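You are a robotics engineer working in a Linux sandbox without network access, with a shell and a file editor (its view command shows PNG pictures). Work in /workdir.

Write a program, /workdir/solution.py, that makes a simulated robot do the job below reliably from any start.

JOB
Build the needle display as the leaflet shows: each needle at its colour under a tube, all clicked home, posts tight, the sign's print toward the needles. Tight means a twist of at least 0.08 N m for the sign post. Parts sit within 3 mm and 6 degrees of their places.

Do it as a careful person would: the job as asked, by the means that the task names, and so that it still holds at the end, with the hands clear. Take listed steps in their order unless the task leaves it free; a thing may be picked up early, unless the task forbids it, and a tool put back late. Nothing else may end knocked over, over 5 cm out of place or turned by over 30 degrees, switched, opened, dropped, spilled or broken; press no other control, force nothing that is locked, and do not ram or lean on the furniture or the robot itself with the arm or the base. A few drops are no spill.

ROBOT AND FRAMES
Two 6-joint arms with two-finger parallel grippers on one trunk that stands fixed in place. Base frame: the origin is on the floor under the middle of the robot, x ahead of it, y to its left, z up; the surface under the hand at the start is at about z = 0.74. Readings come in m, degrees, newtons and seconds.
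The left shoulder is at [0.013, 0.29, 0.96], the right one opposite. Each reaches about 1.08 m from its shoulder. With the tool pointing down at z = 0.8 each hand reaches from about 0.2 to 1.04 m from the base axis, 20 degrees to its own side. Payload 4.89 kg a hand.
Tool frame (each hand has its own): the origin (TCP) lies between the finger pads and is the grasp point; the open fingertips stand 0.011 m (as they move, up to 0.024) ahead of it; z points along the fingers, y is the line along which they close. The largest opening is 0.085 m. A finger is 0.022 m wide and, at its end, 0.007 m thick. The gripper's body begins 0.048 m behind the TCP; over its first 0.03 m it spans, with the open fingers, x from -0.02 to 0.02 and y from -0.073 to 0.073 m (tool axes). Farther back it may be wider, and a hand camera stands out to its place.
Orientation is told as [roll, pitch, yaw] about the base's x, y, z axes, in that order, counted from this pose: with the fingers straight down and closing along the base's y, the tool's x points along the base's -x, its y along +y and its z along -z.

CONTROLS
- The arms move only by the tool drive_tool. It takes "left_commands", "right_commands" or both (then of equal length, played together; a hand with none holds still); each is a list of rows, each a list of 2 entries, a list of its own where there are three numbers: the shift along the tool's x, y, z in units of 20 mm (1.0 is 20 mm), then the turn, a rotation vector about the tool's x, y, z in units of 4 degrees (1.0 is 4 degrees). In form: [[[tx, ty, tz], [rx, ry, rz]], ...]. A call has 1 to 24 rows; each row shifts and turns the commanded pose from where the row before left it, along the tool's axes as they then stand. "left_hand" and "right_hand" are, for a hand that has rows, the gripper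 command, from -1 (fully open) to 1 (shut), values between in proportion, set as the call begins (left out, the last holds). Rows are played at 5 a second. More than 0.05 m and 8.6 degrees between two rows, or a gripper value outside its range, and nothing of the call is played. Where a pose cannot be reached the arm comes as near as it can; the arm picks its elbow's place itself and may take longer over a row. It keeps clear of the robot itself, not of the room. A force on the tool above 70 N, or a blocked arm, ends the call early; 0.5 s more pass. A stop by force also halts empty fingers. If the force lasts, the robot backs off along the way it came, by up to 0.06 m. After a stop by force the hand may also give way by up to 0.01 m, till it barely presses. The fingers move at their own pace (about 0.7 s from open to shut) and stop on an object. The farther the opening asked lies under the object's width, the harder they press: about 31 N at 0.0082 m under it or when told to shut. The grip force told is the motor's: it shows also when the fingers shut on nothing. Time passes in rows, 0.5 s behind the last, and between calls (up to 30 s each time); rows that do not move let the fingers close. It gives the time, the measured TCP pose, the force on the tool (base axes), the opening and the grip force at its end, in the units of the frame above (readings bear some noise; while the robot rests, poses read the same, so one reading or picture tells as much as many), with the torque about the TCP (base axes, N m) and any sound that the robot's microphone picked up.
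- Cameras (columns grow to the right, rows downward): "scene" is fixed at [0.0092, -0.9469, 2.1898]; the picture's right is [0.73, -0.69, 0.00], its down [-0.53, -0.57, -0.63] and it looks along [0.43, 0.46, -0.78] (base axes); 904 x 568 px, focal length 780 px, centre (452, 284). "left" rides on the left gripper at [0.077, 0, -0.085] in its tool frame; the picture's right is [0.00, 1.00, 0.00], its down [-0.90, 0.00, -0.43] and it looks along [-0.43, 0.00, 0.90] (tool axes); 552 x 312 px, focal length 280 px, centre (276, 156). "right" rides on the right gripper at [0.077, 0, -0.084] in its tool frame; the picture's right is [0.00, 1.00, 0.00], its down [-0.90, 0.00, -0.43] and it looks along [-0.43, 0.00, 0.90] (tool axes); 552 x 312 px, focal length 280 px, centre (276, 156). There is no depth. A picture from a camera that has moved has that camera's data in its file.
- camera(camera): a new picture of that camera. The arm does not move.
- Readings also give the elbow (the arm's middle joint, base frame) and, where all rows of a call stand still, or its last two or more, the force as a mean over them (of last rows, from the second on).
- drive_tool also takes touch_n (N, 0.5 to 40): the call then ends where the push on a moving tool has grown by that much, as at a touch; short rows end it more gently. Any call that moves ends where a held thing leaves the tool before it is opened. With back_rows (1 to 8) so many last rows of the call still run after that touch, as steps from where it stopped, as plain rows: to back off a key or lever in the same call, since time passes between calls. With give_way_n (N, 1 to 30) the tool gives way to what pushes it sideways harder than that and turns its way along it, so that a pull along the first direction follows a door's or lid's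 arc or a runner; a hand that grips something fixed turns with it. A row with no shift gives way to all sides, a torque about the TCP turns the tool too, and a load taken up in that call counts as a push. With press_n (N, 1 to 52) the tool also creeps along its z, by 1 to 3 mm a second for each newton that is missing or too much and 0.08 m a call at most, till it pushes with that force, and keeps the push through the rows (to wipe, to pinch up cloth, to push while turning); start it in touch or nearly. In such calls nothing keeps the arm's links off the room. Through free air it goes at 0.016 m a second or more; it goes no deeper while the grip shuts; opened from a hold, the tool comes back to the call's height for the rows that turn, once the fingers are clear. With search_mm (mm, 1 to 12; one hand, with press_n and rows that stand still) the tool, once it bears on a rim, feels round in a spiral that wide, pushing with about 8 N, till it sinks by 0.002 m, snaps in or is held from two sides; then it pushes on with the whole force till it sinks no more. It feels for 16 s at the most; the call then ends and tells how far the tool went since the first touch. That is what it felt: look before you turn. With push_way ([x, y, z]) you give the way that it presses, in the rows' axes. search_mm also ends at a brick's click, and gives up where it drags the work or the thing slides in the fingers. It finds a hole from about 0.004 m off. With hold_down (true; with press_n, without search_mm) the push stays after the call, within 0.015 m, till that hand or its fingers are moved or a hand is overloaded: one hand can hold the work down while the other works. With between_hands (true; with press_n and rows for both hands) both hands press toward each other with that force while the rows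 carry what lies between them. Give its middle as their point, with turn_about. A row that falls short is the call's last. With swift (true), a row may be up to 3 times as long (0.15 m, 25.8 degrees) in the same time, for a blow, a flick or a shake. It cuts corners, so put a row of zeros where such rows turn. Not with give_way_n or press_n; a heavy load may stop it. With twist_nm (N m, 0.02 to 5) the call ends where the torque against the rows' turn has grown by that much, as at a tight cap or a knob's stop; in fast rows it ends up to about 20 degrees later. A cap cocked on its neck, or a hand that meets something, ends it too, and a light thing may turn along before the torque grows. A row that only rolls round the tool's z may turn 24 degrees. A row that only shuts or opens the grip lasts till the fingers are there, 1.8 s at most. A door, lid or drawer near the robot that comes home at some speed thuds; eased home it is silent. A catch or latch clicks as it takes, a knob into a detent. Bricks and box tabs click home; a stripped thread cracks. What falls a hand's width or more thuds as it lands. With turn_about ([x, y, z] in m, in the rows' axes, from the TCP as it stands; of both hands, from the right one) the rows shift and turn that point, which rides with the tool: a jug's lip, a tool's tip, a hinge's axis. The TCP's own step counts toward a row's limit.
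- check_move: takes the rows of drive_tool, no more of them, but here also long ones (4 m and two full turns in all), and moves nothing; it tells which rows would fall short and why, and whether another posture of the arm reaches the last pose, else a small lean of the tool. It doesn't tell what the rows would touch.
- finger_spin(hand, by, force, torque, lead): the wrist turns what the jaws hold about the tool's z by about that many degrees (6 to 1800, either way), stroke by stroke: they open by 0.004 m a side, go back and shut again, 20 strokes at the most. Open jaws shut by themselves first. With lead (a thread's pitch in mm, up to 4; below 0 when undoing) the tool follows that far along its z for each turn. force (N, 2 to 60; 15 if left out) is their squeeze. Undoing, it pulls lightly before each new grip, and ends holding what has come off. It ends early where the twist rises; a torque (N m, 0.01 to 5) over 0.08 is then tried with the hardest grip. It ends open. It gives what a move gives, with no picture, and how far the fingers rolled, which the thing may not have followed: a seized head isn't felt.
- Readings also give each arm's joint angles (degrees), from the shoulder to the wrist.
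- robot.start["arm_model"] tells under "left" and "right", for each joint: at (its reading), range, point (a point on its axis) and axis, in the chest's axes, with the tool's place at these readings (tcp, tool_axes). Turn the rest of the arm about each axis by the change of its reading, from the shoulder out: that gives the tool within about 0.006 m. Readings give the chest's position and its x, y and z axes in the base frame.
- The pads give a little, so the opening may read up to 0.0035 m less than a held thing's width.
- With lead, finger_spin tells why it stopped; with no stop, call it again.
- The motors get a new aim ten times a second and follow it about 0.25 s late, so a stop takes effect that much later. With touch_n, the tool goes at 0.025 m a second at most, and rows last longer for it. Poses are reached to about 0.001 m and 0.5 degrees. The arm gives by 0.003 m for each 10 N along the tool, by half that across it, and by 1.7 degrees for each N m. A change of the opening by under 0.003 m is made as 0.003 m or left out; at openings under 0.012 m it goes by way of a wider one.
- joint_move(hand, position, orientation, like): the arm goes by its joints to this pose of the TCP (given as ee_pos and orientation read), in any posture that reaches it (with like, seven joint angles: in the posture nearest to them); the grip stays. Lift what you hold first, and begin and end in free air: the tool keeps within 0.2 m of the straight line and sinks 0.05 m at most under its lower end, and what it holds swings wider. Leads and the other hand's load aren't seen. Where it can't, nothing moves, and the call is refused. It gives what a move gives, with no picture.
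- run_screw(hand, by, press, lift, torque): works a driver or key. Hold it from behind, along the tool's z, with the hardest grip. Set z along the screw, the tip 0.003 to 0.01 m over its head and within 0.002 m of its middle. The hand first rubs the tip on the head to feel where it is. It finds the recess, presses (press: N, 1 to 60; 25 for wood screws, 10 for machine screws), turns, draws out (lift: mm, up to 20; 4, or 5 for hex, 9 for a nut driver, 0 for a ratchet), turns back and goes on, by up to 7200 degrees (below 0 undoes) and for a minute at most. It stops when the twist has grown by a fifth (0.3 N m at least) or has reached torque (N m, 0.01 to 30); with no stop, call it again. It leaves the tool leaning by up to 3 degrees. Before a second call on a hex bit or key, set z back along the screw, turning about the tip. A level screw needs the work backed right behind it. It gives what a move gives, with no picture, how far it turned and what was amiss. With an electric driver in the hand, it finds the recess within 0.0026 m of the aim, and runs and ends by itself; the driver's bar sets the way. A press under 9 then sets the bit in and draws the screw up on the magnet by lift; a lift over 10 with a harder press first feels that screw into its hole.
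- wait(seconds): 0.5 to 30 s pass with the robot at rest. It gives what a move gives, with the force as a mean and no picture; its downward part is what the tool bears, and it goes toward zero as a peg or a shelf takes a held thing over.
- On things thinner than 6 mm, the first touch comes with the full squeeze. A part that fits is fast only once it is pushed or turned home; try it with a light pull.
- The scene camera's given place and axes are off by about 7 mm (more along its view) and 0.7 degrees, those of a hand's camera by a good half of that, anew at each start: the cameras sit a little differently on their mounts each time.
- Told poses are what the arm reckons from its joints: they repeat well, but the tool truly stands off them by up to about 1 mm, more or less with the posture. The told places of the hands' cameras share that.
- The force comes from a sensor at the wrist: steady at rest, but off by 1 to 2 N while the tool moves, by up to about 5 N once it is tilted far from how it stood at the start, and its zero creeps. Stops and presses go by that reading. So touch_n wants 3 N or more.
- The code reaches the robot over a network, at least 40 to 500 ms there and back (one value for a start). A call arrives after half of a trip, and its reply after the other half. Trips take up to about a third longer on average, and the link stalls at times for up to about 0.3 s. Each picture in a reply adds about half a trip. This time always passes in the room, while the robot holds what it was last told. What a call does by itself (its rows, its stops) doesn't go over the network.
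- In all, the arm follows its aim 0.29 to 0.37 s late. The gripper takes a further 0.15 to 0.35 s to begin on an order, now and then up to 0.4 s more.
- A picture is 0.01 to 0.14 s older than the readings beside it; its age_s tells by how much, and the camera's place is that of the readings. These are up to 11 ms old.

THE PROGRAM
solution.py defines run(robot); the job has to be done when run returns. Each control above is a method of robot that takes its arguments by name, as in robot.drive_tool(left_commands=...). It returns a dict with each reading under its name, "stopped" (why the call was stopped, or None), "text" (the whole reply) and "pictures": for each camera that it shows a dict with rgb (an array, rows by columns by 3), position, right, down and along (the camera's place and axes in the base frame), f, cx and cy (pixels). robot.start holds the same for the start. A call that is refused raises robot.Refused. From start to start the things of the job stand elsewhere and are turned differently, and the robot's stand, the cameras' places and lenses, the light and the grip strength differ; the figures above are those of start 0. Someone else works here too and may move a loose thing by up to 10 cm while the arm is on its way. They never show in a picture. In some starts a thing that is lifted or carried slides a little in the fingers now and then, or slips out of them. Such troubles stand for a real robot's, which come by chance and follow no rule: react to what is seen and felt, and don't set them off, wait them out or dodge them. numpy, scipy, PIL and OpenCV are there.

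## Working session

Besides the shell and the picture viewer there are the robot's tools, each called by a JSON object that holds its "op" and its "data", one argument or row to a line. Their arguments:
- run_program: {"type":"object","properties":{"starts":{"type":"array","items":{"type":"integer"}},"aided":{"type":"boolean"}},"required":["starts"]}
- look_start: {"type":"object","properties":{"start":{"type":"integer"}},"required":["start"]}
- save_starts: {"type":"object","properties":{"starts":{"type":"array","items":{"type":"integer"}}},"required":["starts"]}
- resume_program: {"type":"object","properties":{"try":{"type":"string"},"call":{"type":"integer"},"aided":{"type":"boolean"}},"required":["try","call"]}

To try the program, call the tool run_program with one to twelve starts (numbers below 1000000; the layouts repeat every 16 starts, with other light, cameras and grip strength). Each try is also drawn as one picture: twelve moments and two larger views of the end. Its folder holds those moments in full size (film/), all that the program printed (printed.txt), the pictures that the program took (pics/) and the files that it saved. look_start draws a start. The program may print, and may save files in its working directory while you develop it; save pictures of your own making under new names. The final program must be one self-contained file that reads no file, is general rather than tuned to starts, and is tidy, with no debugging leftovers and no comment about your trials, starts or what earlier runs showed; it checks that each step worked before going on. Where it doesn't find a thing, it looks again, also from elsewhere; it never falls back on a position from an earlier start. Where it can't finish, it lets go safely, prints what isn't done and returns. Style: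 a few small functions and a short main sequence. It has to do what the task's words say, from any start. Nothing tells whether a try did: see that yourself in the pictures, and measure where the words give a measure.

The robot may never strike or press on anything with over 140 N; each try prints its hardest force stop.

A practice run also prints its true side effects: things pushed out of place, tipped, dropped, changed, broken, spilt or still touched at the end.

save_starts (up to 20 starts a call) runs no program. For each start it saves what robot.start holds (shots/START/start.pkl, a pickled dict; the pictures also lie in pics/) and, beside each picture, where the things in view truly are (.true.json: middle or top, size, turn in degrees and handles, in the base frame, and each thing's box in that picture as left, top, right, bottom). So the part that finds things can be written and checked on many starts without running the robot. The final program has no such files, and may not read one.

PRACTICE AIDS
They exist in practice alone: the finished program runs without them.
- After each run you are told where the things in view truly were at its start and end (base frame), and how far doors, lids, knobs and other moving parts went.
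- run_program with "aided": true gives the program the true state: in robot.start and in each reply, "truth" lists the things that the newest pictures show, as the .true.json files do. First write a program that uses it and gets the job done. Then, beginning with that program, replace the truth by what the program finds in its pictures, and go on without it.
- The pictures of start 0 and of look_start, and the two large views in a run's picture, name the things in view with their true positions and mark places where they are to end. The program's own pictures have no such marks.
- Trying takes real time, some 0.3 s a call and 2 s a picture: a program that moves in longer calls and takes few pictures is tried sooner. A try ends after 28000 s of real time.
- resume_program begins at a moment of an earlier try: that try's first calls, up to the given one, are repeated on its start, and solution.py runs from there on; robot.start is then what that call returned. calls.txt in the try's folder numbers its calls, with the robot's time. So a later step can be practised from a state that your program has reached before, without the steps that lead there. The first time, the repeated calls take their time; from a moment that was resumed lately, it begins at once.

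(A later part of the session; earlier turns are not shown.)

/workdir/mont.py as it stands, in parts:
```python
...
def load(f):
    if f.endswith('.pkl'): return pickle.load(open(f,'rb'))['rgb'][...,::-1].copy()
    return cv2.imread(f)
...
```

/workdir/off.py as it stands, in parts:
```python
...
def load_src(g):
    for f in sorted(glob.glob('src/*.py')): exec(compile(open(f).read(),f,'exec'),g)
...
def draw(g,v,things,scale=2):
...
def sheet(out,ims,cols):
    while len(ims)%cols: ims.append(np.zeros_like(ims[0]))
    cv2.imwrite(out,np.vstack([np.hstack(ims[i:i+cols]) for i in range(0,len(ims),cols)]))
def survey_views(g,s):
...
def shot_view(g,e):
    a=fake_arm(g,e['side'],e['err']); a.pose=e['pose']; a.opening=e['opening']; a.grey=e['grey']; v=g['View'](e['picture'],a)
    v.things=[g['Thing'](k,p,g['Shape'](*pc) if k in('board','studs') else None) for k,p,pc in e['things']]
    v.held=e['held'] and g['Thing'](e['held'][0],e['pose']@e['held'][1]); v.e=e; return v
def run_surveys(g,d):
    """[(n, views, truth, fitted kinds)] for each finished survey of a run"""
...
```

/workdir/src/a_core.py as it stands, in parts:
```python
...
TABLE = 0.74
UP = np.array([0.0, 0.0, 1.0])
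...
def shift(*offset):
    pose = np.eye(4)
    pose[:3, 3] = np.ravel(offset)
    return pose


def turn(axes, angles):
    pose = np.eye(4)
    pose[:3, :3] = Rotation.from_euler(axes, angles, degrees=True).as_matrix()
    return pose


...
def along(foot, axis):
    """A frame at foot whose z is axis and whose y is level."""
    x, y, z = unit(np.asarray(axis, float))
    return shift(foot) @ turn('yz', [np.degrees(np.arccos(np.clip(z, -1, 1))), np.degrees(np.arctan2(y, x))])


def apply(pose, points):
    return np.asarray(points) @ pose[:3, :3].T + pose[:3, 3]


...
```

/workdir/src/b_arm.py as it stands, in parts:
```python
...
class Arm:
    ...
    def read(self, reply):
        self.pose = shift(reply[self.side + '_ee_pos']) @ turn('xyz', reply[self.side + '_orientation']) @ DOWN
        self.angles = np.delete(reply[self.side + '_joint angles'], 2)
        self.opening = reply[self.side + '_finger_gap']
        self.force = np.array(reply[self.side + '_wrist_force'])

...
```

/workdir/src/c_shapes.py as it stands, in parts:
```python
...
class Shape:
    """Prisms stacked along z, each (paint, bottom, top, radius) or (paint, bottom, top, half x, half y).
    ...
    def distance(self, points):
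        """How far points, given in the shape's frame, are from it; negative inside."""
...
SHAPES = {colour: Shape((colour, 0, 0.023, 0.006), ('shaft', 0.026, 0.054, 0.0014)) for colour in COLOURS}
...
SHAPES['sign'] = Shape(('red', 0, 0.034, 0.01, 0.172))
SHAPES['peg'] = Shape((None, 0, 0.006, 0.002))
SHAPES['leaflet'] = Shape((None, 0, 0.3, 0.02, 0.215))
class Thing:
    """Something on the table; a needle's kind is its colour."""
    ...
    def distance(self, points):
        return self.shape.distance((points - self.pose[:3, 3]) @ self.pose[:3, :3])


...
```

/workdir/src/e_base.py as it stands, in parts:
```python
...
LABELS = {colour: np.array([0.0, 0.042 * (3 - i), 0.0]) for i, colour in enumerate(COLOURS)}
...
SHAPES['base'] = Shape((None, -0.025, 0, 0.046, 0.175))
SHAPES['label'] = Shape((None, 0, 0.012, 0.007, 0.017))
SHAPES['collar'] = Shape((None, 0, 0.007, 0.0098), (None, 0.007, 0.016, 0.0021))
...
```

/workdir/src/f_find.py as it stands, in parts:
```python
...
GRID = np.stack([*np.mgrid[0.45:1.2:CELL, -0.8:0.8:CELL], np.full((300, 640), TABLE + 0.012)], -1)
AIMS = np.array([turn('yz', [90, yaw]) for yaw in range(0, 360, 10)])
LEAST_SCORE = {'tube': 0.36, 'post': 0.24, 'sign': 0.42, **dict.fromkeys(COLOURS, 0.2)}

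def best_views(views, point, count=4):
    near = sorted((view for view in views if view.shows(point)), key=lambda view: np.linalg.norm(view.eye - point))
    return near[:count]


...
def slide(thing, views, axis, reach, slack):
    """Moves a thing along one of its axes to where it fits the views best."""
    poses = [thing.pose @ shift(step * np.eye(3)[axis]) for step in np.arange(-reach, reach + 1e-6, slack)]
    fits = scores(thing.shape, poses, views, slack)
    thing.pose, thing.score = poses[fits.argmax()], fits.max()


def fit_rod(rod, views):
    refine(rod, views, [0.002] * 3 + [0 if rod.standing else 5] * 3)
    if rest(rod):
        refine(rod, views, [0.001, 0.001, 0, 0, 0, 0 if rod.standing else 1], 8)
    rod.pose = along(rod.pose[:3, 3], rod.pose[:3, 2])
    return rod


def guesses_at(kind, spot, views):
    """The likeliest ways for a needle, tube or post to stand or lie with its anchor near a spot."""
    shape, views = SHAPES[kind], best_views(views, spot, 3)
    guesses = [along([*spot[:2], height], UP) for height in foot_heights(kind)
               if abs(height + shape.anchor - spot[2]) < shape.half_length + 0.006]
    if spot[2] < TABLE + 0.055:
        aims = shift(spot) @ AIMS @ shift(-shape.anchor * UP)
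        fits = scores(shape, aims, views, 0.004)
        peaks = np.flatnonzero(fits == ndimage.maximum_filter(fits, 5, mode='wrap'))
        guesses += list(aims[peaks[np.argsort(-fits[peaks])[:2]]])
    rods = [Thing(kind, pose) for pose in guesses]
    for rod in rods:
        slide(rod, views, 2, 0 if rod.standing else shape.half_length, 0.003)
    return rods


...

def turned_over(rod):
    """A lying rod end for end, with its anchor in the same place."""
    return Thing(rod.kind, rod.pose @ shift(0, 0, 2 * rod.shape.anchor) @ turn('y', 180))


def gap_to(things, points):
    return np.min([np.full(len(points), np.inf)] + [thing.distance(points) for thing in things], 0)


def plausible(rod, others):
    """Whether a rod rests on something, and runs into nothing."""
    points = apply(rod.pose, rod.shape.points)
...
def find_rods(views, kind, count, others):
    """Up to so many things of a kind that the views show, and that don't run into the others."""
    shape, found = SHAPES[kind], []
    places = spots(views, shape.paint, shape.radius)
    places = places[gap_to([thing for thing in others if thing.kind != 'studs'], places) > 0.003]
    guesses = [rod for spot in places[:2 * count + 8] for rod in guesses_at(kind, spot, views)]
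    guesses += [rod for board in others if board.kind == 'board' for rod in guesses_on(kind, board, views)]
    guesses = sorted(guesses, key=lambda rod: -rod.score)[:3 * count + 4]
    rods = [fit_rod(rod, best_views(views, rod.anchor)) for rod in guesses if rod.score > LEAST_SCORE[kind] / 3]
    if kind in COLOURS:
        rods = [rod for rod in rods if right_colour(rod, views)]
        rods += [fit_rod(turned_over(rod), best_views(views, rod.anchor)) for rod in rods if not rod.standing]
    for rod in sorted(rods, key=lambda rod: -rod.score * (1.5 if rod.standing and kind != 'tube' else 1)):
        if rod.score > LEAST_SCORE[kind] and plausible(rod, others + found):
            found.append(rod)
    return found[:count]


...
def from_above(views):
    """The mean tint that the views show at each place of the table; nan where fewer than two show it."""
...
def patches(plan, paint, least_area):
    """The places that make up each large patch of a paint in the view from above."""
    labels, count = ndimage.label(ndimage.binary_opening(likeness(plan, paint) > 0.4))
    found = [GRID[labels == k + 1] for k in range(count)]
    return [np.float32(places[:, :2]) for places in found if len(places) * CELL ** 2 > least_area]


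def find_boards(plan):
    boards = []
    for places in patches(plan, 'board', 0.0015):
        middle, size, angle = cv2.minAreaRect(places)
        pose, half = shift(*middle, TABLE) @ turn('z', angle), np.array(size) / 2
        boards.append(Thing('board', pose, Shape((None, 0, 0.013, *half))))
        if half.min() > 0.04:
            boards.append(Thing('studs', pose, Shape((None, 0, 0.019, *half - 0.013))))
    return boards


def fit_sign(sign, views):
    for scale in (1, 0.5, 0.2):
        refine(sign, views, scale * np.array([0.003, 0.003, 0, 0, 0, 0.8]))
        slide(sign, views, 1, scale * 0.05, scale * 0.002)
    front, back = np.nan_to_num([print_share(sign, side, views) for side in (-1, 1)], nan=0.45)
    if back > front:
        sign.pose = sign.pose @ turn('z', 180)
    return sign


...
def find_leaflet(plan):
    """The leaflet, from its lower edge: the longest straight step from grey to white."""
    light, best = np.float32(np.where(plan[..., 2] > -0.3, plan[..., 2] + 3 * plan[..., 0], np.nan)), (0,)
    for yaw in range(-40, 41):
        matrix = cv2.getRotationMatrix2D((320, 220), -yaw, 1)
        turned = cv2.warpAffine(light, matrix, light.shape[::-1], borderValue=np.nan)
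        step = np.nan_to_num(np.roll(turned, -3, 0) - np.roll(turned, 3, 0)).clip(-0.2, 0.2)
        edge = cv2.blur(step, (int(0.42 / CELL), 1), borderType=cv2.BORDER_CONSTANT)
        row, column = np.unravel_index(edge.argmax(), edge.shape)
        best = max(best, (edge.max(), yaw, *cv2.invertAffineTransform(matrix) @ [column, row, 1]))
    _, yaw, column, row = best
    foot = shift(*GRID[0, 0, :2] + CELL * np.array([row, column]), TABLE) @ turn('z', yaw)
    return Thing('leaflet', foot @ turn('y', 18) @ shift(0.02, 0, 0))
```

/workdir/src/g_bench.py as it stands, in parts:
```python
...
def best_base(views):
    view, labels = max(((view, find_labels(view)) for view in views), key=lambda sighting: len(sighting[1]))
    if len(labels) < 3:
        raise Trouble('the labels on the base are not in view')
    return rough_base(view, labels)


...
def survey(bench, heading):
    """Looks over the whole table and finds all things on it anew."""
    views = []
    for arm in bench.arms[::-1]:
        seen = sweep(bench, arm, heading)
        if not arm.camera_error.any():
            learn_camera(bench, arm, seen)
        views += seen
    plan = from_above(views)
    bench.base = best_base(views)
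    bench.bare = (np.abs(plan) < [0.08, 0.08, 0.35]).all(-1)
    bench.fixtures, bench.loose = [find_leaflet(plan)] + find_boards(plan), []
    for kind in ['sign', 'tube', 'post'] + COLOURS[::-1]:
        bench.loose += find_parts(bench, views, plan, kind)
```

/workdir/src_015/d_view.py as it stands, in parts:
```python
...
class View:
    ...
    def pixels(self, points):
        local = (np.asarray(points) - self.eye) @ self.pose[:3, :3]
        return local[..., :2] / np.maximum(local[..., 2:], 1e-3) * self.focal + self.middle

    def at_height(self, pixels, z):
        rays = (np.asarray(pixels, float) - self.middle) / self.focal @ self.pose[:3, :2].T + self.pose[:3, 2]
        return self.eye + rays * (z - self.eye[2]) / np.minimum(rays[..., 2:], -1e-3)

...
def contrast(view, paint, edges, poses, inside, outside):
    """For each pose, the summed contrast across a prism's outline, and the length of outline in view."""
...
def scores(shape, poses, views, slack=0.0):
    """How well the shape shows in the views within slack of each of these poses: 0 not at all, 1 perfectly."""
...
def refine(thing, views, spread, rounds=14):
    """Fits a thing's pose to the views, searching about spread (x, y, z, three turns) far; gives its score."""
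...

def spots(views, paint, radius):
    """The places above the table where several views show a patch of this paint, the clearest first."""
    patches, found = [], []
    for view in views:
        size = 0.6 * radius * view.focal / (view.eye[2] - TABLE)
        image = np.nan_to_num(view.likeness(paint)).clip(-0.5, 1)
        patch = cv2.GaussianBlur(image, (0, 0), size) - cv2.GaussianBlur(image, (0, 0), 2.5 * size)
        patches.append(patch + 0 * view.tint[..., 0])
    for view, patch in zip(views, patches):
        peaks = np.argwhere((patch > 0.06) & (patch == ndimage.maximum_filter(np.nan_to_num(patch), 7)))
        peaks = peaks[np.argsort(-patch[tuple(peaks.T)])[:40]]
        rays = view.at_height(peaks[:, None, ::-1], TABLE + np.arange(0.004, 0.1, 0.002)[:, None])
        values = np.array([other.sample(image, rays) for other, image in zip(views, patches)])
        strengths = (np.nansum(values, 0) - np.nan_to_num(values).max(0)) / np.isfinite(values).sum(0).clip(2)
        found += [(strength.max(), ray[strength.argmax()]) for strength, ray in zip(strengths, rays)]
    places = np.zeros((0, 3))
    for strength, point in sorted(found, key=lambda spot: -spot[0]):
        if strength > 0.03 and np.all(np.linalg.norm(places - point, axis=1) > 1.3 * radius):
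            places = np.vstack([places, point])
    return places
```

```bash
cd /workdir && export OMP_NUM_THREADS=1 && cat > v8.py <<'EOF'
from off import *
G=globals(); load_src(G)
np.set_printoptions(precision=3,suppress=True,linewidth=170)
P=[]
for d in sorted(glob.glob('runs/015_*')):
    for n,E,T,after in run_surveys(G,d)[:3]:
        plan=from_above([shot_view(G,e) for e in E]); P.append((d[5:]+':%d'%n,plan))
for s in (0,17,18,20,24,25,26,27,29,30,31):
    P.append(('ns%d'%s,from_above(survey_views(G,s)[0])))
pickle.dump([(n,np.float32(p)) for n,p in P],open('view/plans.pkl','wb'))
for n,p in P:
    l=find_leaflet(p); print(n,l.pose[:3,3],round(np.degrees(np.arctan2(l.pose[1,0],l.pose[0,0]))))
EOF
python3 v8.py
cat > v9.py <<'EOF'
from off import *
P=pickle.load(open('view/plans.pkl','rb'))
def rgb(p):
    g=p[...,2]-(p[...,0]+p[...,1])/3
    return np.nan_to_num(np.exp(np.stack([g+p[...,1],g,g+p[...,0]],-1))*130).clip(0,255).astype(np.uint8)[::-1,::-1]
sheet('view/plans.png',[rgb(p) for n,p in P if 'start34' in n]+[rgb(P[0][1])],2)
EOF
python3 v9.py
```

```text
015_start32:53 [0.974 0.005 0.734] 1
015_start34:53 [ 1.05  -0.077  0.734] 11
015_start34:162 [ 0.662 -0.055  0.734] 0
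015_start34:248 [ 0.662 -0.333  0.734] 0
015_start37:53 [ 1.036 -0.072  0.734] 11
015_start37:157 [ 1.033 -0.072  0.734] 11
015_start37:203 [ 1.031 -0.074  0.734] 9
015_start40:53 [ 1.09  -0.126  0.734] 8
015_start40:287 [ 1.085 -0.126  0.734] 7
015_start40:701 [0.664 0.03  0.734] 0
015_start41:82 [0.997 0.191 0.734] -13
015_start41:167 [1.    0.191 0.734] -14
015_start41:213 [0.997 0.193 0.734] -13
015_start45:54 [1.051 0.1   0.734] 3
015_start45:243 [1.051 0.1   0.734] 3
015_start45:297 [1.049 0.1   0.734] 3
ns0 [0.974 0.005 0.734] 1
ns17 [1.032 0.037 0.734] -18
ns18 [ 1.051 -0.076  0.734] 12
ns20 [0.999 0.01  0.734] 16
ns24 [ 1.083 -0.128  0.734] 7
ns25 [0.998 0.194 0.734] -14
ns26 [ 1.    -0.095  0.734] 13
ns27 [0.987 0.061 0.734] 16
ns29 [1.051 0.098 0.734] 3
ns30 [0.992 0.046 0.734] -7
ns31 [0.997 0.035 0.734] 7
```

View /workdir/view/plans.png

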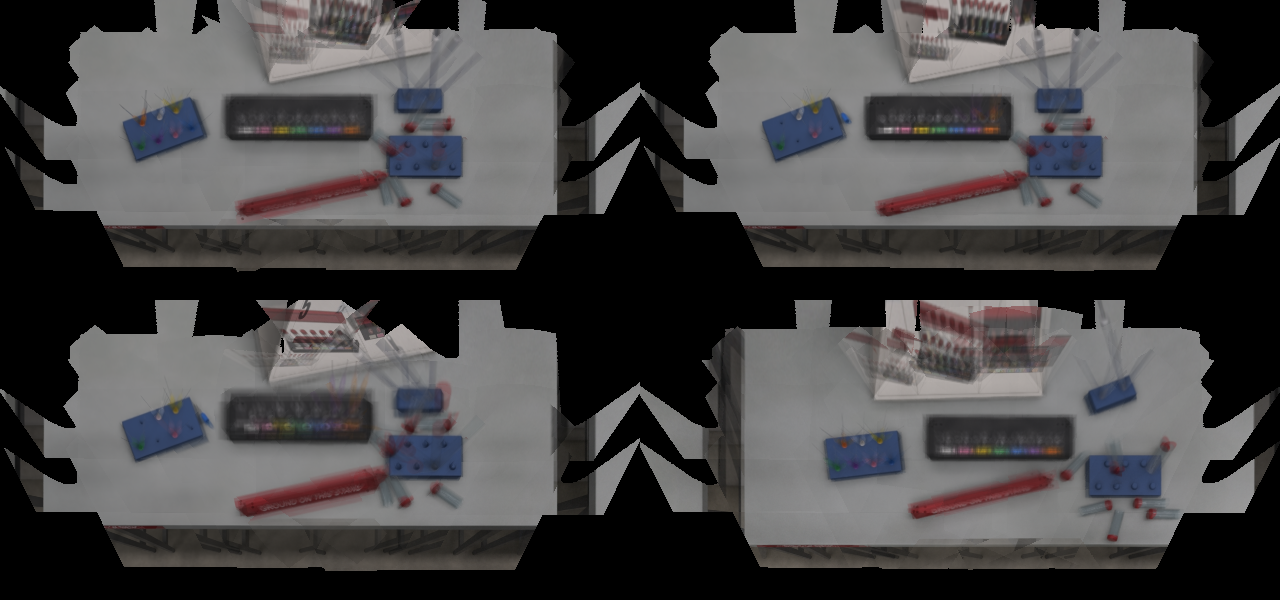

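```bash
cd /workdir && export OMP_NUM_THREADS=1 && python3 - <<'EOF'
import re
p='src/f_find.py'; s=open(p).read()
old=s[s.index("    light, best = np.float32(np.where(plan[..., 2] > -0.3"):s.index("    for yaw in range(-40, 41)")]
new="""    paper, best = (plan[..., 2] + 3 * plan[..., 0]).clip(0), (0,)
    paper = np.float32(np.where(plan[..., 2] > -0.3, paper, np.nan))
"""
s=s.replace(old,new).replace("cv2.warpAffine(light, matrix, light.shape[::-1]","cv2.warpAffine(paper, matrix, paper.shape[::-1]")
open(p,'w').write(s)
EOF
cat > v9.py <<'EOF'
from off import *
G=globals(); load_src(G)
np.set_printoptions(precision=3,suppress=True,linewidth=170)
for n,p in pickle.load(open('view/plans.pkl','rb')):
    l=find_leaflet(p); print(n,l.pose[:2,3],round(np.degrees(np.arctan2(l.pose[1,0],l.pose[0,0]))),end=' | ')
EOF
python3 v9.py
```

```text
015_start32:53 [0.974 0.004] 2 | 015_start34:53 [ 1.049 -0.074] 11 | 015_start34:162 [ 1.049 -0.074] 11 | 015_start34:248 [ 1.057 -0.078] 11 | 015_start37:53 [ 1.036 -0.074] 11 | 015_start37:157 [ 1.031 -0.073] 11 | 015_start37:203 [ 1.031 -0.074] 9 | 015_start40:53 [ 1.09  -0.126] 8 | 015_start40:287 [ 1.085 -0.126] 7 | 015_start40:701 [1.053 0.201] 1 | 015_start41:82 [1.008 0.191] -14 | 015_start41:167 [1.    0.191] -14 | 015_start41:213 [0.998 0.191] -14 | 015_start45:54 [1.054 0.1  ] 3 | 015_start45:243 [1.052 0.101] 1 | 015_start45:297 [1.048 0.099] 2 | ns0 [0.971 0.004] 2 | ns17 [1.041 0.035] -17 | ns18 [ 1.049 -0.074] 11 | ns20 [0.996 0.009] 15 | ns24 [ 1.095 -0.127] 7 | ns25 [0.998 0.194] -14 | ns26 [ 0.999 -0.095] 12 | ns27 [0.987 0.061] 16 | ns29 [1.051 0.098] 3 | ns30 [0.995 0.046] -7 | ns31 [0.992 0.034] 8 | 
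```

```bash
cd /workdir && export OMP_NUM_THREADS=1 && sed -i 's/(plan\[..., 2\] + 3 \* plan\[..., 0\]).clip(0)/(plan[..., 2] + 3 * plan[..., 0]).clip(-0.1)/' src/f_find.py && python3 v9.py; cat > v10.py <<'EOF'
from off import *
G=globals(); load_src(G)
np.set_printoptions(precision=3,suppress=True,linewidth=170)
R=run_surveys(G,'runs/015_start45'); print([r[0] for r in R])
ims=[]
for k in (1,2):
    n,E,T,after=R[k]; V=[shot_view(G,e) for e in E]
    tr=[t for t in T if 'white' in t['name']]; print(tr)
    c=np.array([.919,.235,.746])
    for v in best_views(V,c,4):
        u=np.int32(v.pixels(c)); im=np.clip(v.rgb*150,0,255).astype(np.uint8)[...,::-1]
        im=cv2.copyMakeBorder(im,60,60,60,60,cv2.BORDER_CONSTANT)[u[1]+60-40:u[1]+60+40,u[0]+60-50:u[0]+60+50]
        ims.append(cv2.resize(im,None,fx=3,fy=3,interpolation=cv2.INTER_CUBIC))
    print(spots(V,'white',.006)[:14])
sheet('view/w.png',ims,4)
EOF
python3 v10.py
```

```text
015_start32:53 [0.974 0.005] 1 | 015_start34:53 [ 1.05  -0.077] 11 | 015_start34:162 [ 1.049 -0.074] 11 | 015_start34:248 [ 1.051 -0.08 ] 10 | 015_start37:53 [ 1.035 -0.073] 10 | 015_start37:157 [ 1.033 -0.072] 11 | 015_start37:203 [ 1.031 -0.074] 9 | 015_start40:53 [ 1.09  -0.126] 8 | 015_start40:287 [ 1.085 -0.126] 7 | 015_start40:701 [0.667 0.105] 0 | 015_start41:82 [0.997 0.193] -13 | 015_start41:167 [1.    0.191] -14 | 015_start41:213 [0.997 0.193] -13 | 015_start45:54 [1.051 0.1  ] 3 | 015_start45:243 [1.051 0.1  ] 3 | 015_start45:297 [1.051 0.1  ] 3 | ns0 [0.974 0.005] 1 | ns17 [1.032 0.037] -18 | ns18 [ 1.051 -0.076] 12 | ns20 [0.999 0.01 ] 16 | ns24 [ 1.083 -0.128] 7 | ns25 [0.998 0.194] -14 | ns26 [ 1.    -0.095] 13 | ns27 [0.987 0.061] 16 | ns29 [1.051 0.098] 3 | ns30 [0.992 0.046] -7 | ns31 [0.997 0.035] 7 | [54, 243, 297, 343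, 389, 435, 481, 527, 573, 835]
[{'name': 'white sample needle', 'centre': [0.935, 0.227, 0.746], 'size': [0.013, 0.013, 0.054], 'yaw': -114.0, 'tilt': 91, 'foot_top_z': [0.738, 0.754]}]
[[ 0.809  0.137  0.768]
 [ 0.815  0.115  0.764]
 [ 0.806  0.121  0.774]
 [ 0.805  0.131  0.774]
 [ 0.818  0.123  0.756]
 [ 0.92   0.233  0.752]
 [ 1.075  0.054  0.8  ]
 [ 1.044  0.084  0.766]
 [ 0.827 -0.124  0.77 ]
 [ 1.056  0.11   0.764]
 [ 1.058  0.299  0.794]
 [ 0.832  0.127  0.77 ]
 [ 1.033  0.236  0.766]
 [ 0.829  0.043  0.768]]
[{'name': 'white sample needle', 'centre': [0.935, 0.227, 0.746], 'size': [0.013, 0.013, 0.054], 'yaw': -114.0, 'tilt': 91, 'foot_top_z': [0.738, 0.754]}]
[[ 0.812  0.132  0.764]
 [ 0.81   0.117  0.768]
 [ 1.083  0.12   0.812]
 [ 1.066  0.123  0.824]
 [ 1.089  0.117  0.806]
 [ 1.064  0.094  0.82 ]
 [ 1.076 -0.103  0.792]
 [ 1.063  0.106  0.822]
 [ 1.053  0.127  0.834]
 [ 1.06   0.078  0.82 ]
 [ 1.035  0.104  0.782]
 [ 1.068  0.134  0.824]
 [ 1.08   0.148  0.82 ]
 [ 1.031  0.125  0.788]]
```

View /workdir/view/w.png

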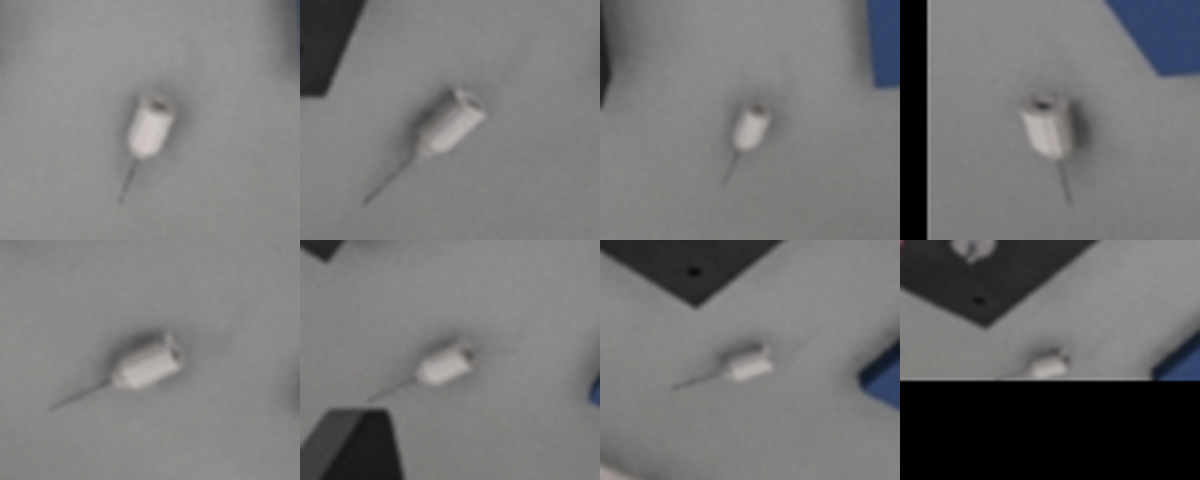

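```bash
cd /workdir && export OMP_NUM_THREADS=1 && cat > v10.py <<'EOF'
from off import *
G=globals(); load_src(G)
import sys
np.set_printoptions(precision=3,suppress=True,linewidth=170)
ims=[]
for d,k,kind in (('34',1,'blue'),('34',2,'blue'),('37',1,None),('41',1,'purple')):
    R=run_surveys(G,'runs/015_start'+d)
    n,E,T,after=R[k]; V=[shot_view(G,e) for e in E]
    tr=[t for t in T if 'needle' in t['name'] and t['tilt']>20]; print(d,tr)
    if not tr: continue
    c=np.array(tr[0]['centre']); kind=tr[0]['name'].split()[0]
    others=[t for t in shot_view(G,after).things if t.kind!=kind]
    F=find_rods(V,kind,1,others); print([(r.score,apply(r.pose,.027*UP)-c,r.pose[:3,2]) for r in F])
    for v in best_views(V,c,4):
        u=np.int32(v.pixels(c))*3; im=draw(G,v,F,3)
        ims.append(cv2.copyMakeBorder(im,200,200,200,200,cv2.BORDER_CONSTANT)[u[1]+200-110:u[1]+200+110,u[0]+200-150:u[0]+200+150])
sheet('view/w.png',ims,4)
EOF
python3 v10.py
```

```text
34 [{'name': 'blue sample needle', 'centre': [0.92, 0.297, 0.746], 'size': [0.013, 0.013, 0.054], 'yaw': -55.0, 'tilt': 91, 'foot_top_z': [0.738, 0.754]}]
[(np.float64(0.4839820561398607), array([ 0.001, -0.001,  0.   ]), array([0.841, 0.542, 0.   ]))]
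34 [{'name': 'blue sample needle', 'centre': [0.92, 0.297, 0.746], 'size': [0.013, 0.013, 0.054], 'yaw': -55.0, 'tilt': 91, 'foot_top_z': [0.738, 0.754]}]
[(np.float64(0.3950544296526628), array([-0.027, -0.014,  0.008]), array([-0.879, -0.287,  0.381]))]
37 [{'name': 'blue sample needle', 'centre': [0.776, 0.043, 0.746], 'size': [0.013, 0.013, 0.054], 'yaw': -119.0, 'tilt': 91, 'foot_top_z': [0.738, 0.754]}]
[(np.float64(0.491634606680404), array([ 0.003, -0.001,  0.   ]), array([-0.877,  0.481,  0.   ]))]
41 [{'name': 'purple sample needle', 'centre': [0.764, 0.371, 0.758], 'size': [0.013, 0.013, 0.054], 'yaw': 47.0, 'tilt': 91, 'foot_top_z': [0.75, 0.766]}]
[(np.float64(0.7331148051738006), array([-0.001,  0.   ,  0.   ]), array([ 0.728, -0.685,  0.   ]))]
```

View /workdir/view/w.png

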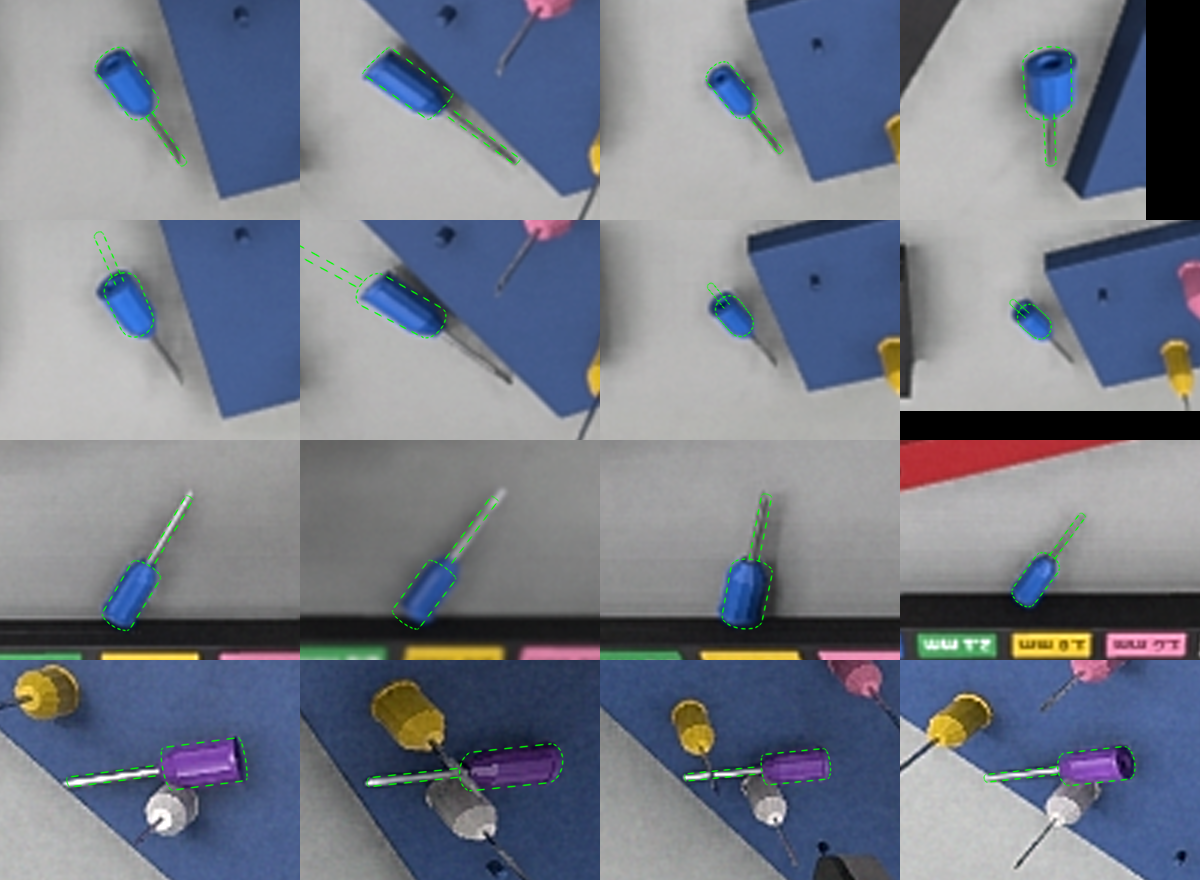

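```bash
cd /workdir && export OMP_NUM_THREADS=1 && python3 - <<'EOF'
p='src/d_view.py'; s=open(p).read()
s=s.replace('''def spots(views, paint, radius):
    """The places above the table where several views show a patch of this paint, the clearest first."""''','''def gap_to(things, points):
    return np.min([np.full(points.shape[:-1], np.inf)] + [thing.distance(points) for thing in things], 0)


def spots(views, paint, radius, decoys):
    """The places where several views show a patch of this paint that is not on a decoy, the clearest first."""''')
s=s.replace('''        peaks = peaks[np.argsort(-patch[tuple(peaks.T)])[:40]]
        rays = view.at_height(peaks[:, None, ::-1], TABLE + np.arange(0.004, 0.1, 0.002)[:, None])
''','''        peaks = peaks[np.argsort(-patch[tuple(peaks.T)])]
        rays = view.at_height(peaks[:, None, ::-1], TABLE + np.arange(0.004, 0.25, 0.002)[:, None])
        rays = rays[gap_to(decoys, rays).min(1) > 0.002][:40, :48]
''')
open(p,'w').write(s)
p='src/f_find.py'; s=open(p).read()
s=s.replace('''def gap_to(things, points):
    return np.min([np.full(len(points), np.inf)] + [thing.distance(points) for thing in things], 0)


''','')
s=s.replace('''def turned_over(rod):
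    """A lying rod end for end, with its anchor in the same place."""
    return Thing(rod.kind, rod.pose @ shift(0, 0, 2 * rod.shape.anchor) @ turn('y', 180))
''','''def aimed_anew(rod, views):
    """A level rod with its anchor in the same place, that points where the views suggest."""
    aims = shift(rod.anchor) @ AIMS @ shift(-rod.shape.anchor * UP)
    return fit_rod(Thing(rod.kind, aims[scores(rod.shape, aims, views, 0.002).argmax()]), views)
''')
s=s.replace("[fit_rod(turned_over(rod), best_views(views, rod.anchor)) for rod","[aimed_anew(rod, best_views(views, rod.anchor)) for rod")
s=s.replace("range(0, 360, 10)])","range(0, 360, 5)])").replace("maximum_filter(fits, 5, mode='wrap')","maximum_filter(fits, 9, mode='wrap')")
s=s.replace("places = spots(views, shape.paint, shape.radius)","places = spots(views, shape.paint, shape.radius, [thing for thing in others if thing.kind in DECOYS])")
s=s.replace("LEAST_SCORE = {","DECOYS = ('leaflet', 'label', 'sign')\nLEAST_SCORE = {")
open(p,'w').write(s)
p='src/e_base.py'; s=open(p).read()
s=s.replace("Shape((None, 0, 0.012, 0.007, 0.017))","Shape((None, 0, 0.003, 0.008, 0.018))")
open(p,'w').write(s)
EOF
cat > f2.py <<'EOF'
"""needle finder on the surveys after drops"""
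from off import *
G=globals(); load_src(G)
import sys,time,os
exec(os.environ.get('X',''))
for arg in sys.argv[1:]:
    d,kinds,lim=arg.split(':')
    R=run_surveys(G,'runs/'+d); leaf=[t for t in shot_view(G,R[0][3]).things if t.kind=='leaflet']
    for n,E,T,after in R[eval('slice(%s)'%lim)]:
        V=[shot_view(G,e) for e in E]; others=leaf+[t for t in shot_view(G,after).things if t.kind not in kinds.split(',')+['leaflet']]; base=best_base(V)
        o=[]
        for kind in kinds.split(','):
            t0=time.time(); F=find_rods(V,kind,1,others+[Thing('label',base@shift(LABELS[kind]))]); tr=[t for t in T if kind in t['name']]; others+=F
            o.append(kind[:2]+' '+' '.join('%.2f %s'%(r.score,np.round(1000*(apply(r.pose,.027*UP)-tr[0]['centre'])).astype(int).tolist() if tr else '?') for r in F)+' (%.0fs)'%(time.time()-t0))
        print(d,n,*o,flush=True)
EOF
(python3 f2.py 015_start45:white:1,9 > /tmp/a.txt 2>&1 & python3 f2.py 015_start34:blue:1,6 015_start37:blue:1,5 015_start41:purple,white:1,5 > /tmp/b.txt 2>&1; wait); cat /tmp/a.txt /tmp/b.txt
```

```text
015_start45 243 wh 0.38 [-125, -123, 25] (5s)
015_start45 297 wh 0.28 [1, 0, 2] (4s)
015_start45 343 wh 0.35 [-1, 2, 0] (3s)
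015_start45 389 wh 0.42 [-128, -122, 25] (4s)
015_start45 435 wh 0.28 [-2, 2, 0] (4s)
015_start45 481 wh 0.27 [0, 1, 1] (3s)
015_start45 527 wh 0.32 [-3, 2, 1] (3s)
015_start45 573 wh 0.29 [-2, 2, 0] (4s)
015_start34 162 bl 0.48 [1, -1, 0] (3s)
015_start34 248 bl 0.40 [-27, -14, 8] (3s)
015_start34 298 bl 0.48 [1, -1, 0] (4s)
015_start34 344 bl 0.50 [0, -2, 0] (3s)
015_start34 390 bl 0.32 [-27, -16, 6] (3s)
015_start37 157 bl 0.49 [3, -1, 0] (3s)
015_start37 203 bl 0.57 [0, -2, 5] (3s)
015_start37 258 bl 0.43 [2, 0, 0] (3s)
015_start37 304 bl 0.51 [4, -1, 0] (3s)
015_start41 167 pu 0.73 [-1, 0, 0] (4s) wh 0.39 [0, -1, 0] (3s)
015_start41 213 pu 0.63 [-1, 0, 0] (4s) wh 0.33 [-1, 0, 0] (3s)
015_start41 259 pu 0.67 [0, 0, 0] (3s) wh 0.32 [0, -1, 0] (3s)
015_start41 305 pu 0.68 [-1, 0, 0] (3s) wh 0.39 [0, -1, 0] (3s)
```

```bash
cd /workdir && export OMP_NUM_THREADS=1 && sed -i 's/Shape((None, 0, 0.003, 0.008, 0.018))/Shape((None, 0, 0.02, 0.008, 0.018))/' src/e_base.py && cat > v11.py <<'EOF'
from off import *
G=globals(); load_src(G)
np.set_printoptions(precision=3,suppress=True,linewidth=170)
R=run_surveys(G,'runs/015_start34')
_f=fit_rod
def fit_rod(r,v):
    a=r.pose[:3,2].copy(); s=r.score; r=_f(r,v); print('  ',round(s,2),a,'->',round(r.score,2),r.anchor,r.pose[:3,2]); return r
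for k in (2,5):
    n,E,T,after=R[k]; V=[shot_view(G,e) for e in E]
    others=[t for t in shot_view(G,after).things if t.kind not in('blue','leaflet')]
    F=find_rods(V,'blue',1,others); print(n,F[0].score)
    t=Thing('blue',along([.92,.297,.746],[.82,.57,0])@shift(0,0,-.027)); fit_rod(t,best_views(V,t.anchor))
    vs=best_views(V,t.anchor)
    for rod in (F[0],t): print([[np.round(np.divide(*contrast(v,p,e,rod.pose[None],0,0)),2)[0] for v in vs] for p,e in rod.shape.rims])
EOF
python3 v11.py
```

```text
   0.51 [0.819 0.574 0.   ] -> 0.46 [0.907 0.287 0.746] [0.839 0.545 0.   ]
   0.39 [-0.866 -0.5    0.   ] -> 0.4 [0.906 0.287 0.748] [-0.879 -0.287  0.381]
   0.32 [-0.087 -0.996  0.   ] -> 0.25 [ 0.921 -0.274  0.758] [-0.156 -0.988  0.   ]
   0.31 [-0.174 -0.985  0.   ] -> 0.26 [ 0.923 -0.274  0.755] [-0.204 -0.975  0.083]
   0.23 [ 0.087 -0.996  0.   ] -> 0.39 [0.835 0.363 0.751] [ 0.353 -0.927 -0.128]
   0.23 [-0.574  0.819  0.   ] -> 0.41 [0.832 0.374 0.751] [-0.353  0.931 -0.096]
   0.22 [0. 0. 1.] -> 0.16 [0.905 0.287 0.751] [0. 0. 1.]
   0.0 [0.819 0.574 0.   ] -> 0.45 [0.908 0.287 0.746] [0.839 0.544 0.   ]
   0.0 [0.819 0.574 0.   ] -> 0.46 [0.907 0.287 0.746] [0.84  0.543 0.   ]
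248 0.3950544296526628
   0.0 [0.821 0.571 0.   ] -> 0.46 [0.907 0.287 0.746] [0.841 0.542 0.   ]
[[np.float64(0.81), np.float64(0.68), np.float64(0.84), np.float64(0.87)], [np.float64(0.15), np.float64(0.0), np.float64(0.1), np.float64(0.26)]]
[[np.float64(0.7), np.float64(0.7), np.float64(0.7), np.float64(0.74)], [np.float64(0.37), np.float64(0.28), np.float64(0.28), np.float64(0.23)]]
   0.49 [0.819 0.574 0.   ] -> 0.42 [0.907 0.288 0.748] [ 0.858  0.506 -0.089]
   0.47 [0. 1. 0.] -> 0.49 [0.86  0.015 0.771] [-0.02  1.    0.  ]
   0.43 [0.819 0.574 0.   ] -> 0.42 [0.907 0.288 0.748] [ 0.856  0.509 -0.085]
   0.35 [-0. -1.  0.] -> 0.38 [0.861 0.014 0.769] [-0.08  -0.993  0.091]
   0.32 [-0.996 -0.087  0.   ] -> 0.28 [0.908 0.288 0.746] [-0.987 -0.132 -0.088]
   0.3 [-0.906 -0.423  0.   ] -> 0.32 [0.907 0.287 0.748] [-0.882 -0.389  0.266]
   0.22 [ 0.5   -0.866  0.   ] -> 0.21 [ 0.846 -0.206  0.759] [ 0.689 -0.72  -0.082]
   0.0 [0.819 0.574 0.   ] -> 0.43 [0.907 0.288 0.748] [ 0.859  0.504 -0.087]
   0.0 [0.819 0.574 0.   ] -> 0.43 [0.907 0.288 0.748] [ 0.86   0.503 -0.088]
   0.0 [0.819 0.574 0.   ] -> 0.42 [0.907 0.288 0.748] [ 0.859  0.503 -0.093]
   0.0 [0.819 0.574 0.   ] -> 0.43 [0.907 0.288 0.748] [ 0.856  0.511 -0.082]
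390 0.31897225024773307
   0.0 [0.821 0.571 0.   ] -> 0.42 [0.907 0.288 0.748] [ 0.858  0.505 -0.09 ]
[[np.float64(0.72), np.float64(0.82), np.float64(0.52), np.float64(0.66)], [np.float64(0.0), np.float64(0.02), np.float64(0.01), np.float64(-0.0)]]
[[np.float64(0.71), np.float64(0.76), np.float64(0.53), np.float64(0.66)], [np.float64(0.27), np.float64(0.55), np.float64(0.16), np.float64(0.05)]]
```

```bash
cd /workdir && export OMP_NUM_THREADS=1 && cat > v9.py <<'EOF'
from off import *
G=globals(); load_src(G)
np.set_printoptions(precision=3,suppress=True,linewidth=170)
for n,p in pickle.load(open('view/plans.pkl','rb')):
    B=[b for b in find_boards(p) if b.kind=='board']
    print(n,[(np.round(1000*b.pose[:2,3]).astype(int).tolist(),sorted(np.round(2000*np.array(b.shape.pieces[0][3:])).astype(int).tolist())) for b in sorted(B,key=lambda b:b.pose[1,3])])
EOF
python3 v9.py
```

```text
015_start32:53 [([759, -410], [103, 185]), ([960, -379], [60, 123]), ([809, 238], [106, 185])]
015_start34:53 [([806, -264], [103, 182]), ([946, -249], [58, 113]), ([875, 388], [106, 186])]
015_start34:162 [([806, -265], [103, 180]), ([946, -249], [57, 112]), ([876, 390], [107, 187])]
015_start34:248 [([806, -264], [108, 182]), ([945, -246], [60, 108]), ([876, 386], [108, 194])]
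015_start37:53 [([788, -334], [104, 187]), ([906, -334], [58, 117]), ([870, 319], [108, 186])]
015_start37:157 [([788, -335], [104, 185]), ([905, -335], [57, 116]), ([869, 320], [107, 184])]
015_start37:203 [([788, -338], [103, 184]), ([906, -336], [55, 113]), ([870, 317], [108, 183])]
015_start40:53 [([826, -364], [106, 188]), ([955, -299], [57, 120]), ([902, 279], [105, 186])]
015_start40:287 [([826, -366], [106, 183]), ([956, -301], [58, 116]), ([903, 279], [107, 185])]
015_start40:701 [([827, -369], [104, 182]), ([957, -303], [61, 114]), ([904, 276], [105, 187])]
015_start41:82 [([789, -295], [103, 186]), ([896, -202], [55, 94]), ([737, 380], [104, 188])]
015_start41:167 [([847, -338], [43, 56]), ([789, -298], [104, 182]), ([902, -215], [57, 114]), ([738, 379], [103, 187])]
015_start41:213 [([789, -294], [103, 187]), ([902, -211], [52, 118]), ([737, 386], [104, 182])]
015_start45:54 [([800, -370], [105, 185]), ([933, -328], [57, 119]), ([835, 366], [106, 187])]
015_start45:243 [([800, -371], [105, 182]), ([932, -326], [56, 110]), ([834, 371], [106, 183])]
015_start45:297 [([799, -375], [103, 180]), ([934, -331], [60, 112]), ([835, 369], [105, 185])]
ns0 [([757, -410], [100, 185]), ([959, -378], [59, 122]), ([808, 237], [107, 184])]
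ns17 [([731, -237], [104, 186]), ([866, -199], [57, 117]), ([873, 409], [105, 183])]
ns18 [([806, -264], [103, 182]), ([946, -249], [57, 112]), ([874, 388], [105, 186])]
ns20 [([756, -410], [104, 184]), ([930, -307], [59, 122]), ([781, 271], [106, 185])]
ns24 [([825, -366], [104, 186]), ([954, -301], [58, 119]), ([904, 279], [105, 187])]
ns25 [([787, -295], [104, 186]), ([895, -202], [57, 94]), ([738, 382], [104, 189])]
ns26 [([759, -411], [103, 183]), ([918, -393], [61, 115]), ([819, 225], [106, 185])]
ns27 [([784, -344], [102, 188]), ([1002, -314], [60, 123]), ([738, 325], [104, 188])]
ns29 [([802, -373], [105, 185]), ([937, -329], [58, 123]), ([835, 366], [106, 187])]
ns30 [([756, -314], [103, 183]), ([1004, -277], [59, 121]), ([744, 327], [105, 187])]
ns31 [([756, -360], [103, 185]), ([980, -280], [64, 115]), ([785, 281], [105, 187])]
```

```bash
cd /workdir && export OMP_NUM_THREADS=1 && python3 - <<'EOF'
p='src/f_find.py'; s=open(p).read()
old=s[s.index("def find_boards(plan):"):s.index("def fit_sign(")]
new='''def find_boards(plan, views):
    """The racks, with their studs, and the small board that holds the posts."""
    boards = []
    for places in patches(plan, 'board', 0.003):
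        middle, size, angle = cv2.minAreaRect(places)
        pose = shift(*middle, TABLE) @ turn('z', angle + 90 * (size[0] < size[1]))
        board = Thing('board', pose, SHAPES['rack' if min(size) > 0.075 else 'post board'])
        nearest = best_views(views, board.anchor)
        slide(board, nearest, 0, 0.04, 0.004)
        if refine(board, nearest, [0.002, 0.002, 0, 0, 0, 1]) > LEAST_SCORE['board']:
            boards += [board, Thing('studs', board.pose)] if board.shape is SHAPES['rack'] else [board]
    return boards


'''
s=s.replace(old,new).replace("LEAST_SCORE = {'tube'","LEAST_SCORE = {'board': 0.25, 'tube'")
open(p,'w').write(s)
p='src/c_shapes.py'; s=open(p).read()
s=s.replace("SHAPES['peg'] =","""SHAPES['rack'] = Shape(('board', 0, 0.012, 0.0925, 0.0525))
SHAPES['post board'] = Shape(('board', 0, 0.012, 0.06, 0.03))
SHAPES['studs'] = Shape((None, 0, 0.019, 0.08, 0.04))
SHAPES['peg'] =""")
open(p,'w').write(s)
p='src/g_bench.py'; s=open(p).read()
s=s.replace("""    bench.fixtures, bench.loose = [find_leaflet(plan)] + find_boards(plan), []""","""    bench.fixtures, bench.loose = (bench.fixtures[:1] or [find_leaflet(plan)]) + find_boards(plan, views), []""")
open(p,'w').write(s)
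EOF
cat > v12.py <<'EOF'
from off import *
G=globals(); load_src(G)
import sys,time
def show(n,V):
    p=from_above(V); t0=time.time(); B=[b for b in find_boards(p,V) if b.kind=='board']
    print(n,'%.1fs'%(time.time()-t0),[(np.round(1000*b.pose[:2,3]).astype(int).tolist(),round(np.degrees(np.arctan2(b.pose[1,0],b.pose[0,0]))%180),round(float(b.score),2)) for b in sorted(B,key=lambda b:b.pose[1,3])],flush=True); return B
if sys.argv[1]=='0':
  for d in ('34','41','45'):
    for n,E,T,after in run_surveys(G,'runs/015_start'+d)[:4]: show(d,[shot_view(G,e) for e in E])
else:
  ims=[]
  for s in (0,17,18,20,24,25,26,27,29,30,31):
    V=survey_views(G,s)[0]; B=show(s,V)
    if s in (25,31):
        for b in B:
            v=best_views(V,b.anchor)[0]; u=np.int32(v.pixels(b.anchor))*2; im=draw(G,v,[b],2)
            ims.append(cv2.copyMakeBorder(im,300,300,300,300,cv2.BORDER_CONSTANT)[u[1]+300-200:u[1]+300+200,u[0]+300-220:u[0]+300+220])
  sheet('view/w.png',ims,3)
EOF
(python3 v12.py 0 > /tmp/a.txt 2>&1 & python3 v12.py 1 > /tmp/b.txt 2>&1; wait); cat /tmp/a.txt /tmp/b.txt
```

```text
34 0.8s [([807, -261], 90, 0.54), ([946, -256], 89, 0.31), ([882, 389], 110, 0.48)]
34 0.9s [([807, -261], 90, 0.54), ([947, -244], 90, 0.3), ([883, 391], 110, 0.48)]
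34 1.0s [([807, -261], 90, 0.48), ([947, -243], 89, 0.27), ([883, 391], 110, 0.48)]
34 1.0s [([813, -260], 90, 0.44), ([945, -257], 89, 0.28), ([883, 391], 110, 0.48)]
41 0.8s [([798, -299], 120, 0.43), ([905, -222], 120, 0.29), ([743, 387], 85, 0.49)]
41 1.1s [([794, -292], 120, 0.44), ([905, -222], 120, 0.34), ([737, 387], 85, 0.45)]
41 0.8s [([797, -299], 120, 0.41), ([905, -224], 120, 0.33), ([737, 387], 85, 0.5)]
41 0.9s [([798, -298], 120, 0.43), ([905, -222], 120, 0.33), ([743, 387], 85, 0.5)]
45 0.9s [([799, -378], 89, 0.45), ([937, -336], 120, 0.36), ([836, 372], 95, 0.41)]
45 0.7s [([799, -378], 89, 0.45), ([937, -336], 119, 0.39), ([835, 375], 95, 0.5)]
45 0.8s [([806, -371], 89, 0.44), ([931, -326], 119, 0.3), ([842, 377], 95, 0.49)]
45 1.0s [([806, -379], 89, 0.48), ([937, -337], 120, 0.3), ([842, 369], 95, 0.48)]
0 0.8s [([764, -418], 90, 0.42), ([963, -388], 111, 0.29), ([808, 242], 97, 0.51)]
17 0.8s [([736, -235], 100, 0.38), ([866, -206], 100, 0.33), ([880, 408], 88, 0.48)]
18 0.8s [([806, -261], 90, 0.54), ([946, -257], 90, 0.33), ([882, 390], 110, 0.5)]
20 0.7s [([761, -411], 84, 0.48), ([933, -316], 108, 0.31), ([788, 272], 125, 0.45)]
24 0.9s [([824, -366], 93, 0.45), ([956, -310], 112, 0.33), ([911, 285], 93, 0.43)]
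25 0.8s [([795, -298], 120, 0.45), ([904, -222], 121, 0.3), ([744, 388], 85, 0.48)]
26 1.0s [([765, -412], 90, 0.41), ([919, -387], 67, 0.32), ([819, 229], 93, 0.49)]
27 0.8s [([782, -351], 89, 0.38), ([1006, -325], 113, 0.32), ([745, 328], 55, 0.46)]
29 0.9s [([802, -380], 89, 0.48), ([941, -338], 120, 0.39), ([835, 371], 95, 0.42)]
30 1.0s [([763, -312], 90, 0.38), ([1010, -287], 123, 0.29), ([749, 328], 106, 0.48)]
31 0.8s [([763, -361], 90, 0.51), ([983, -276], 76, 0.31), ([791, 286], 89, 0.45)]
```

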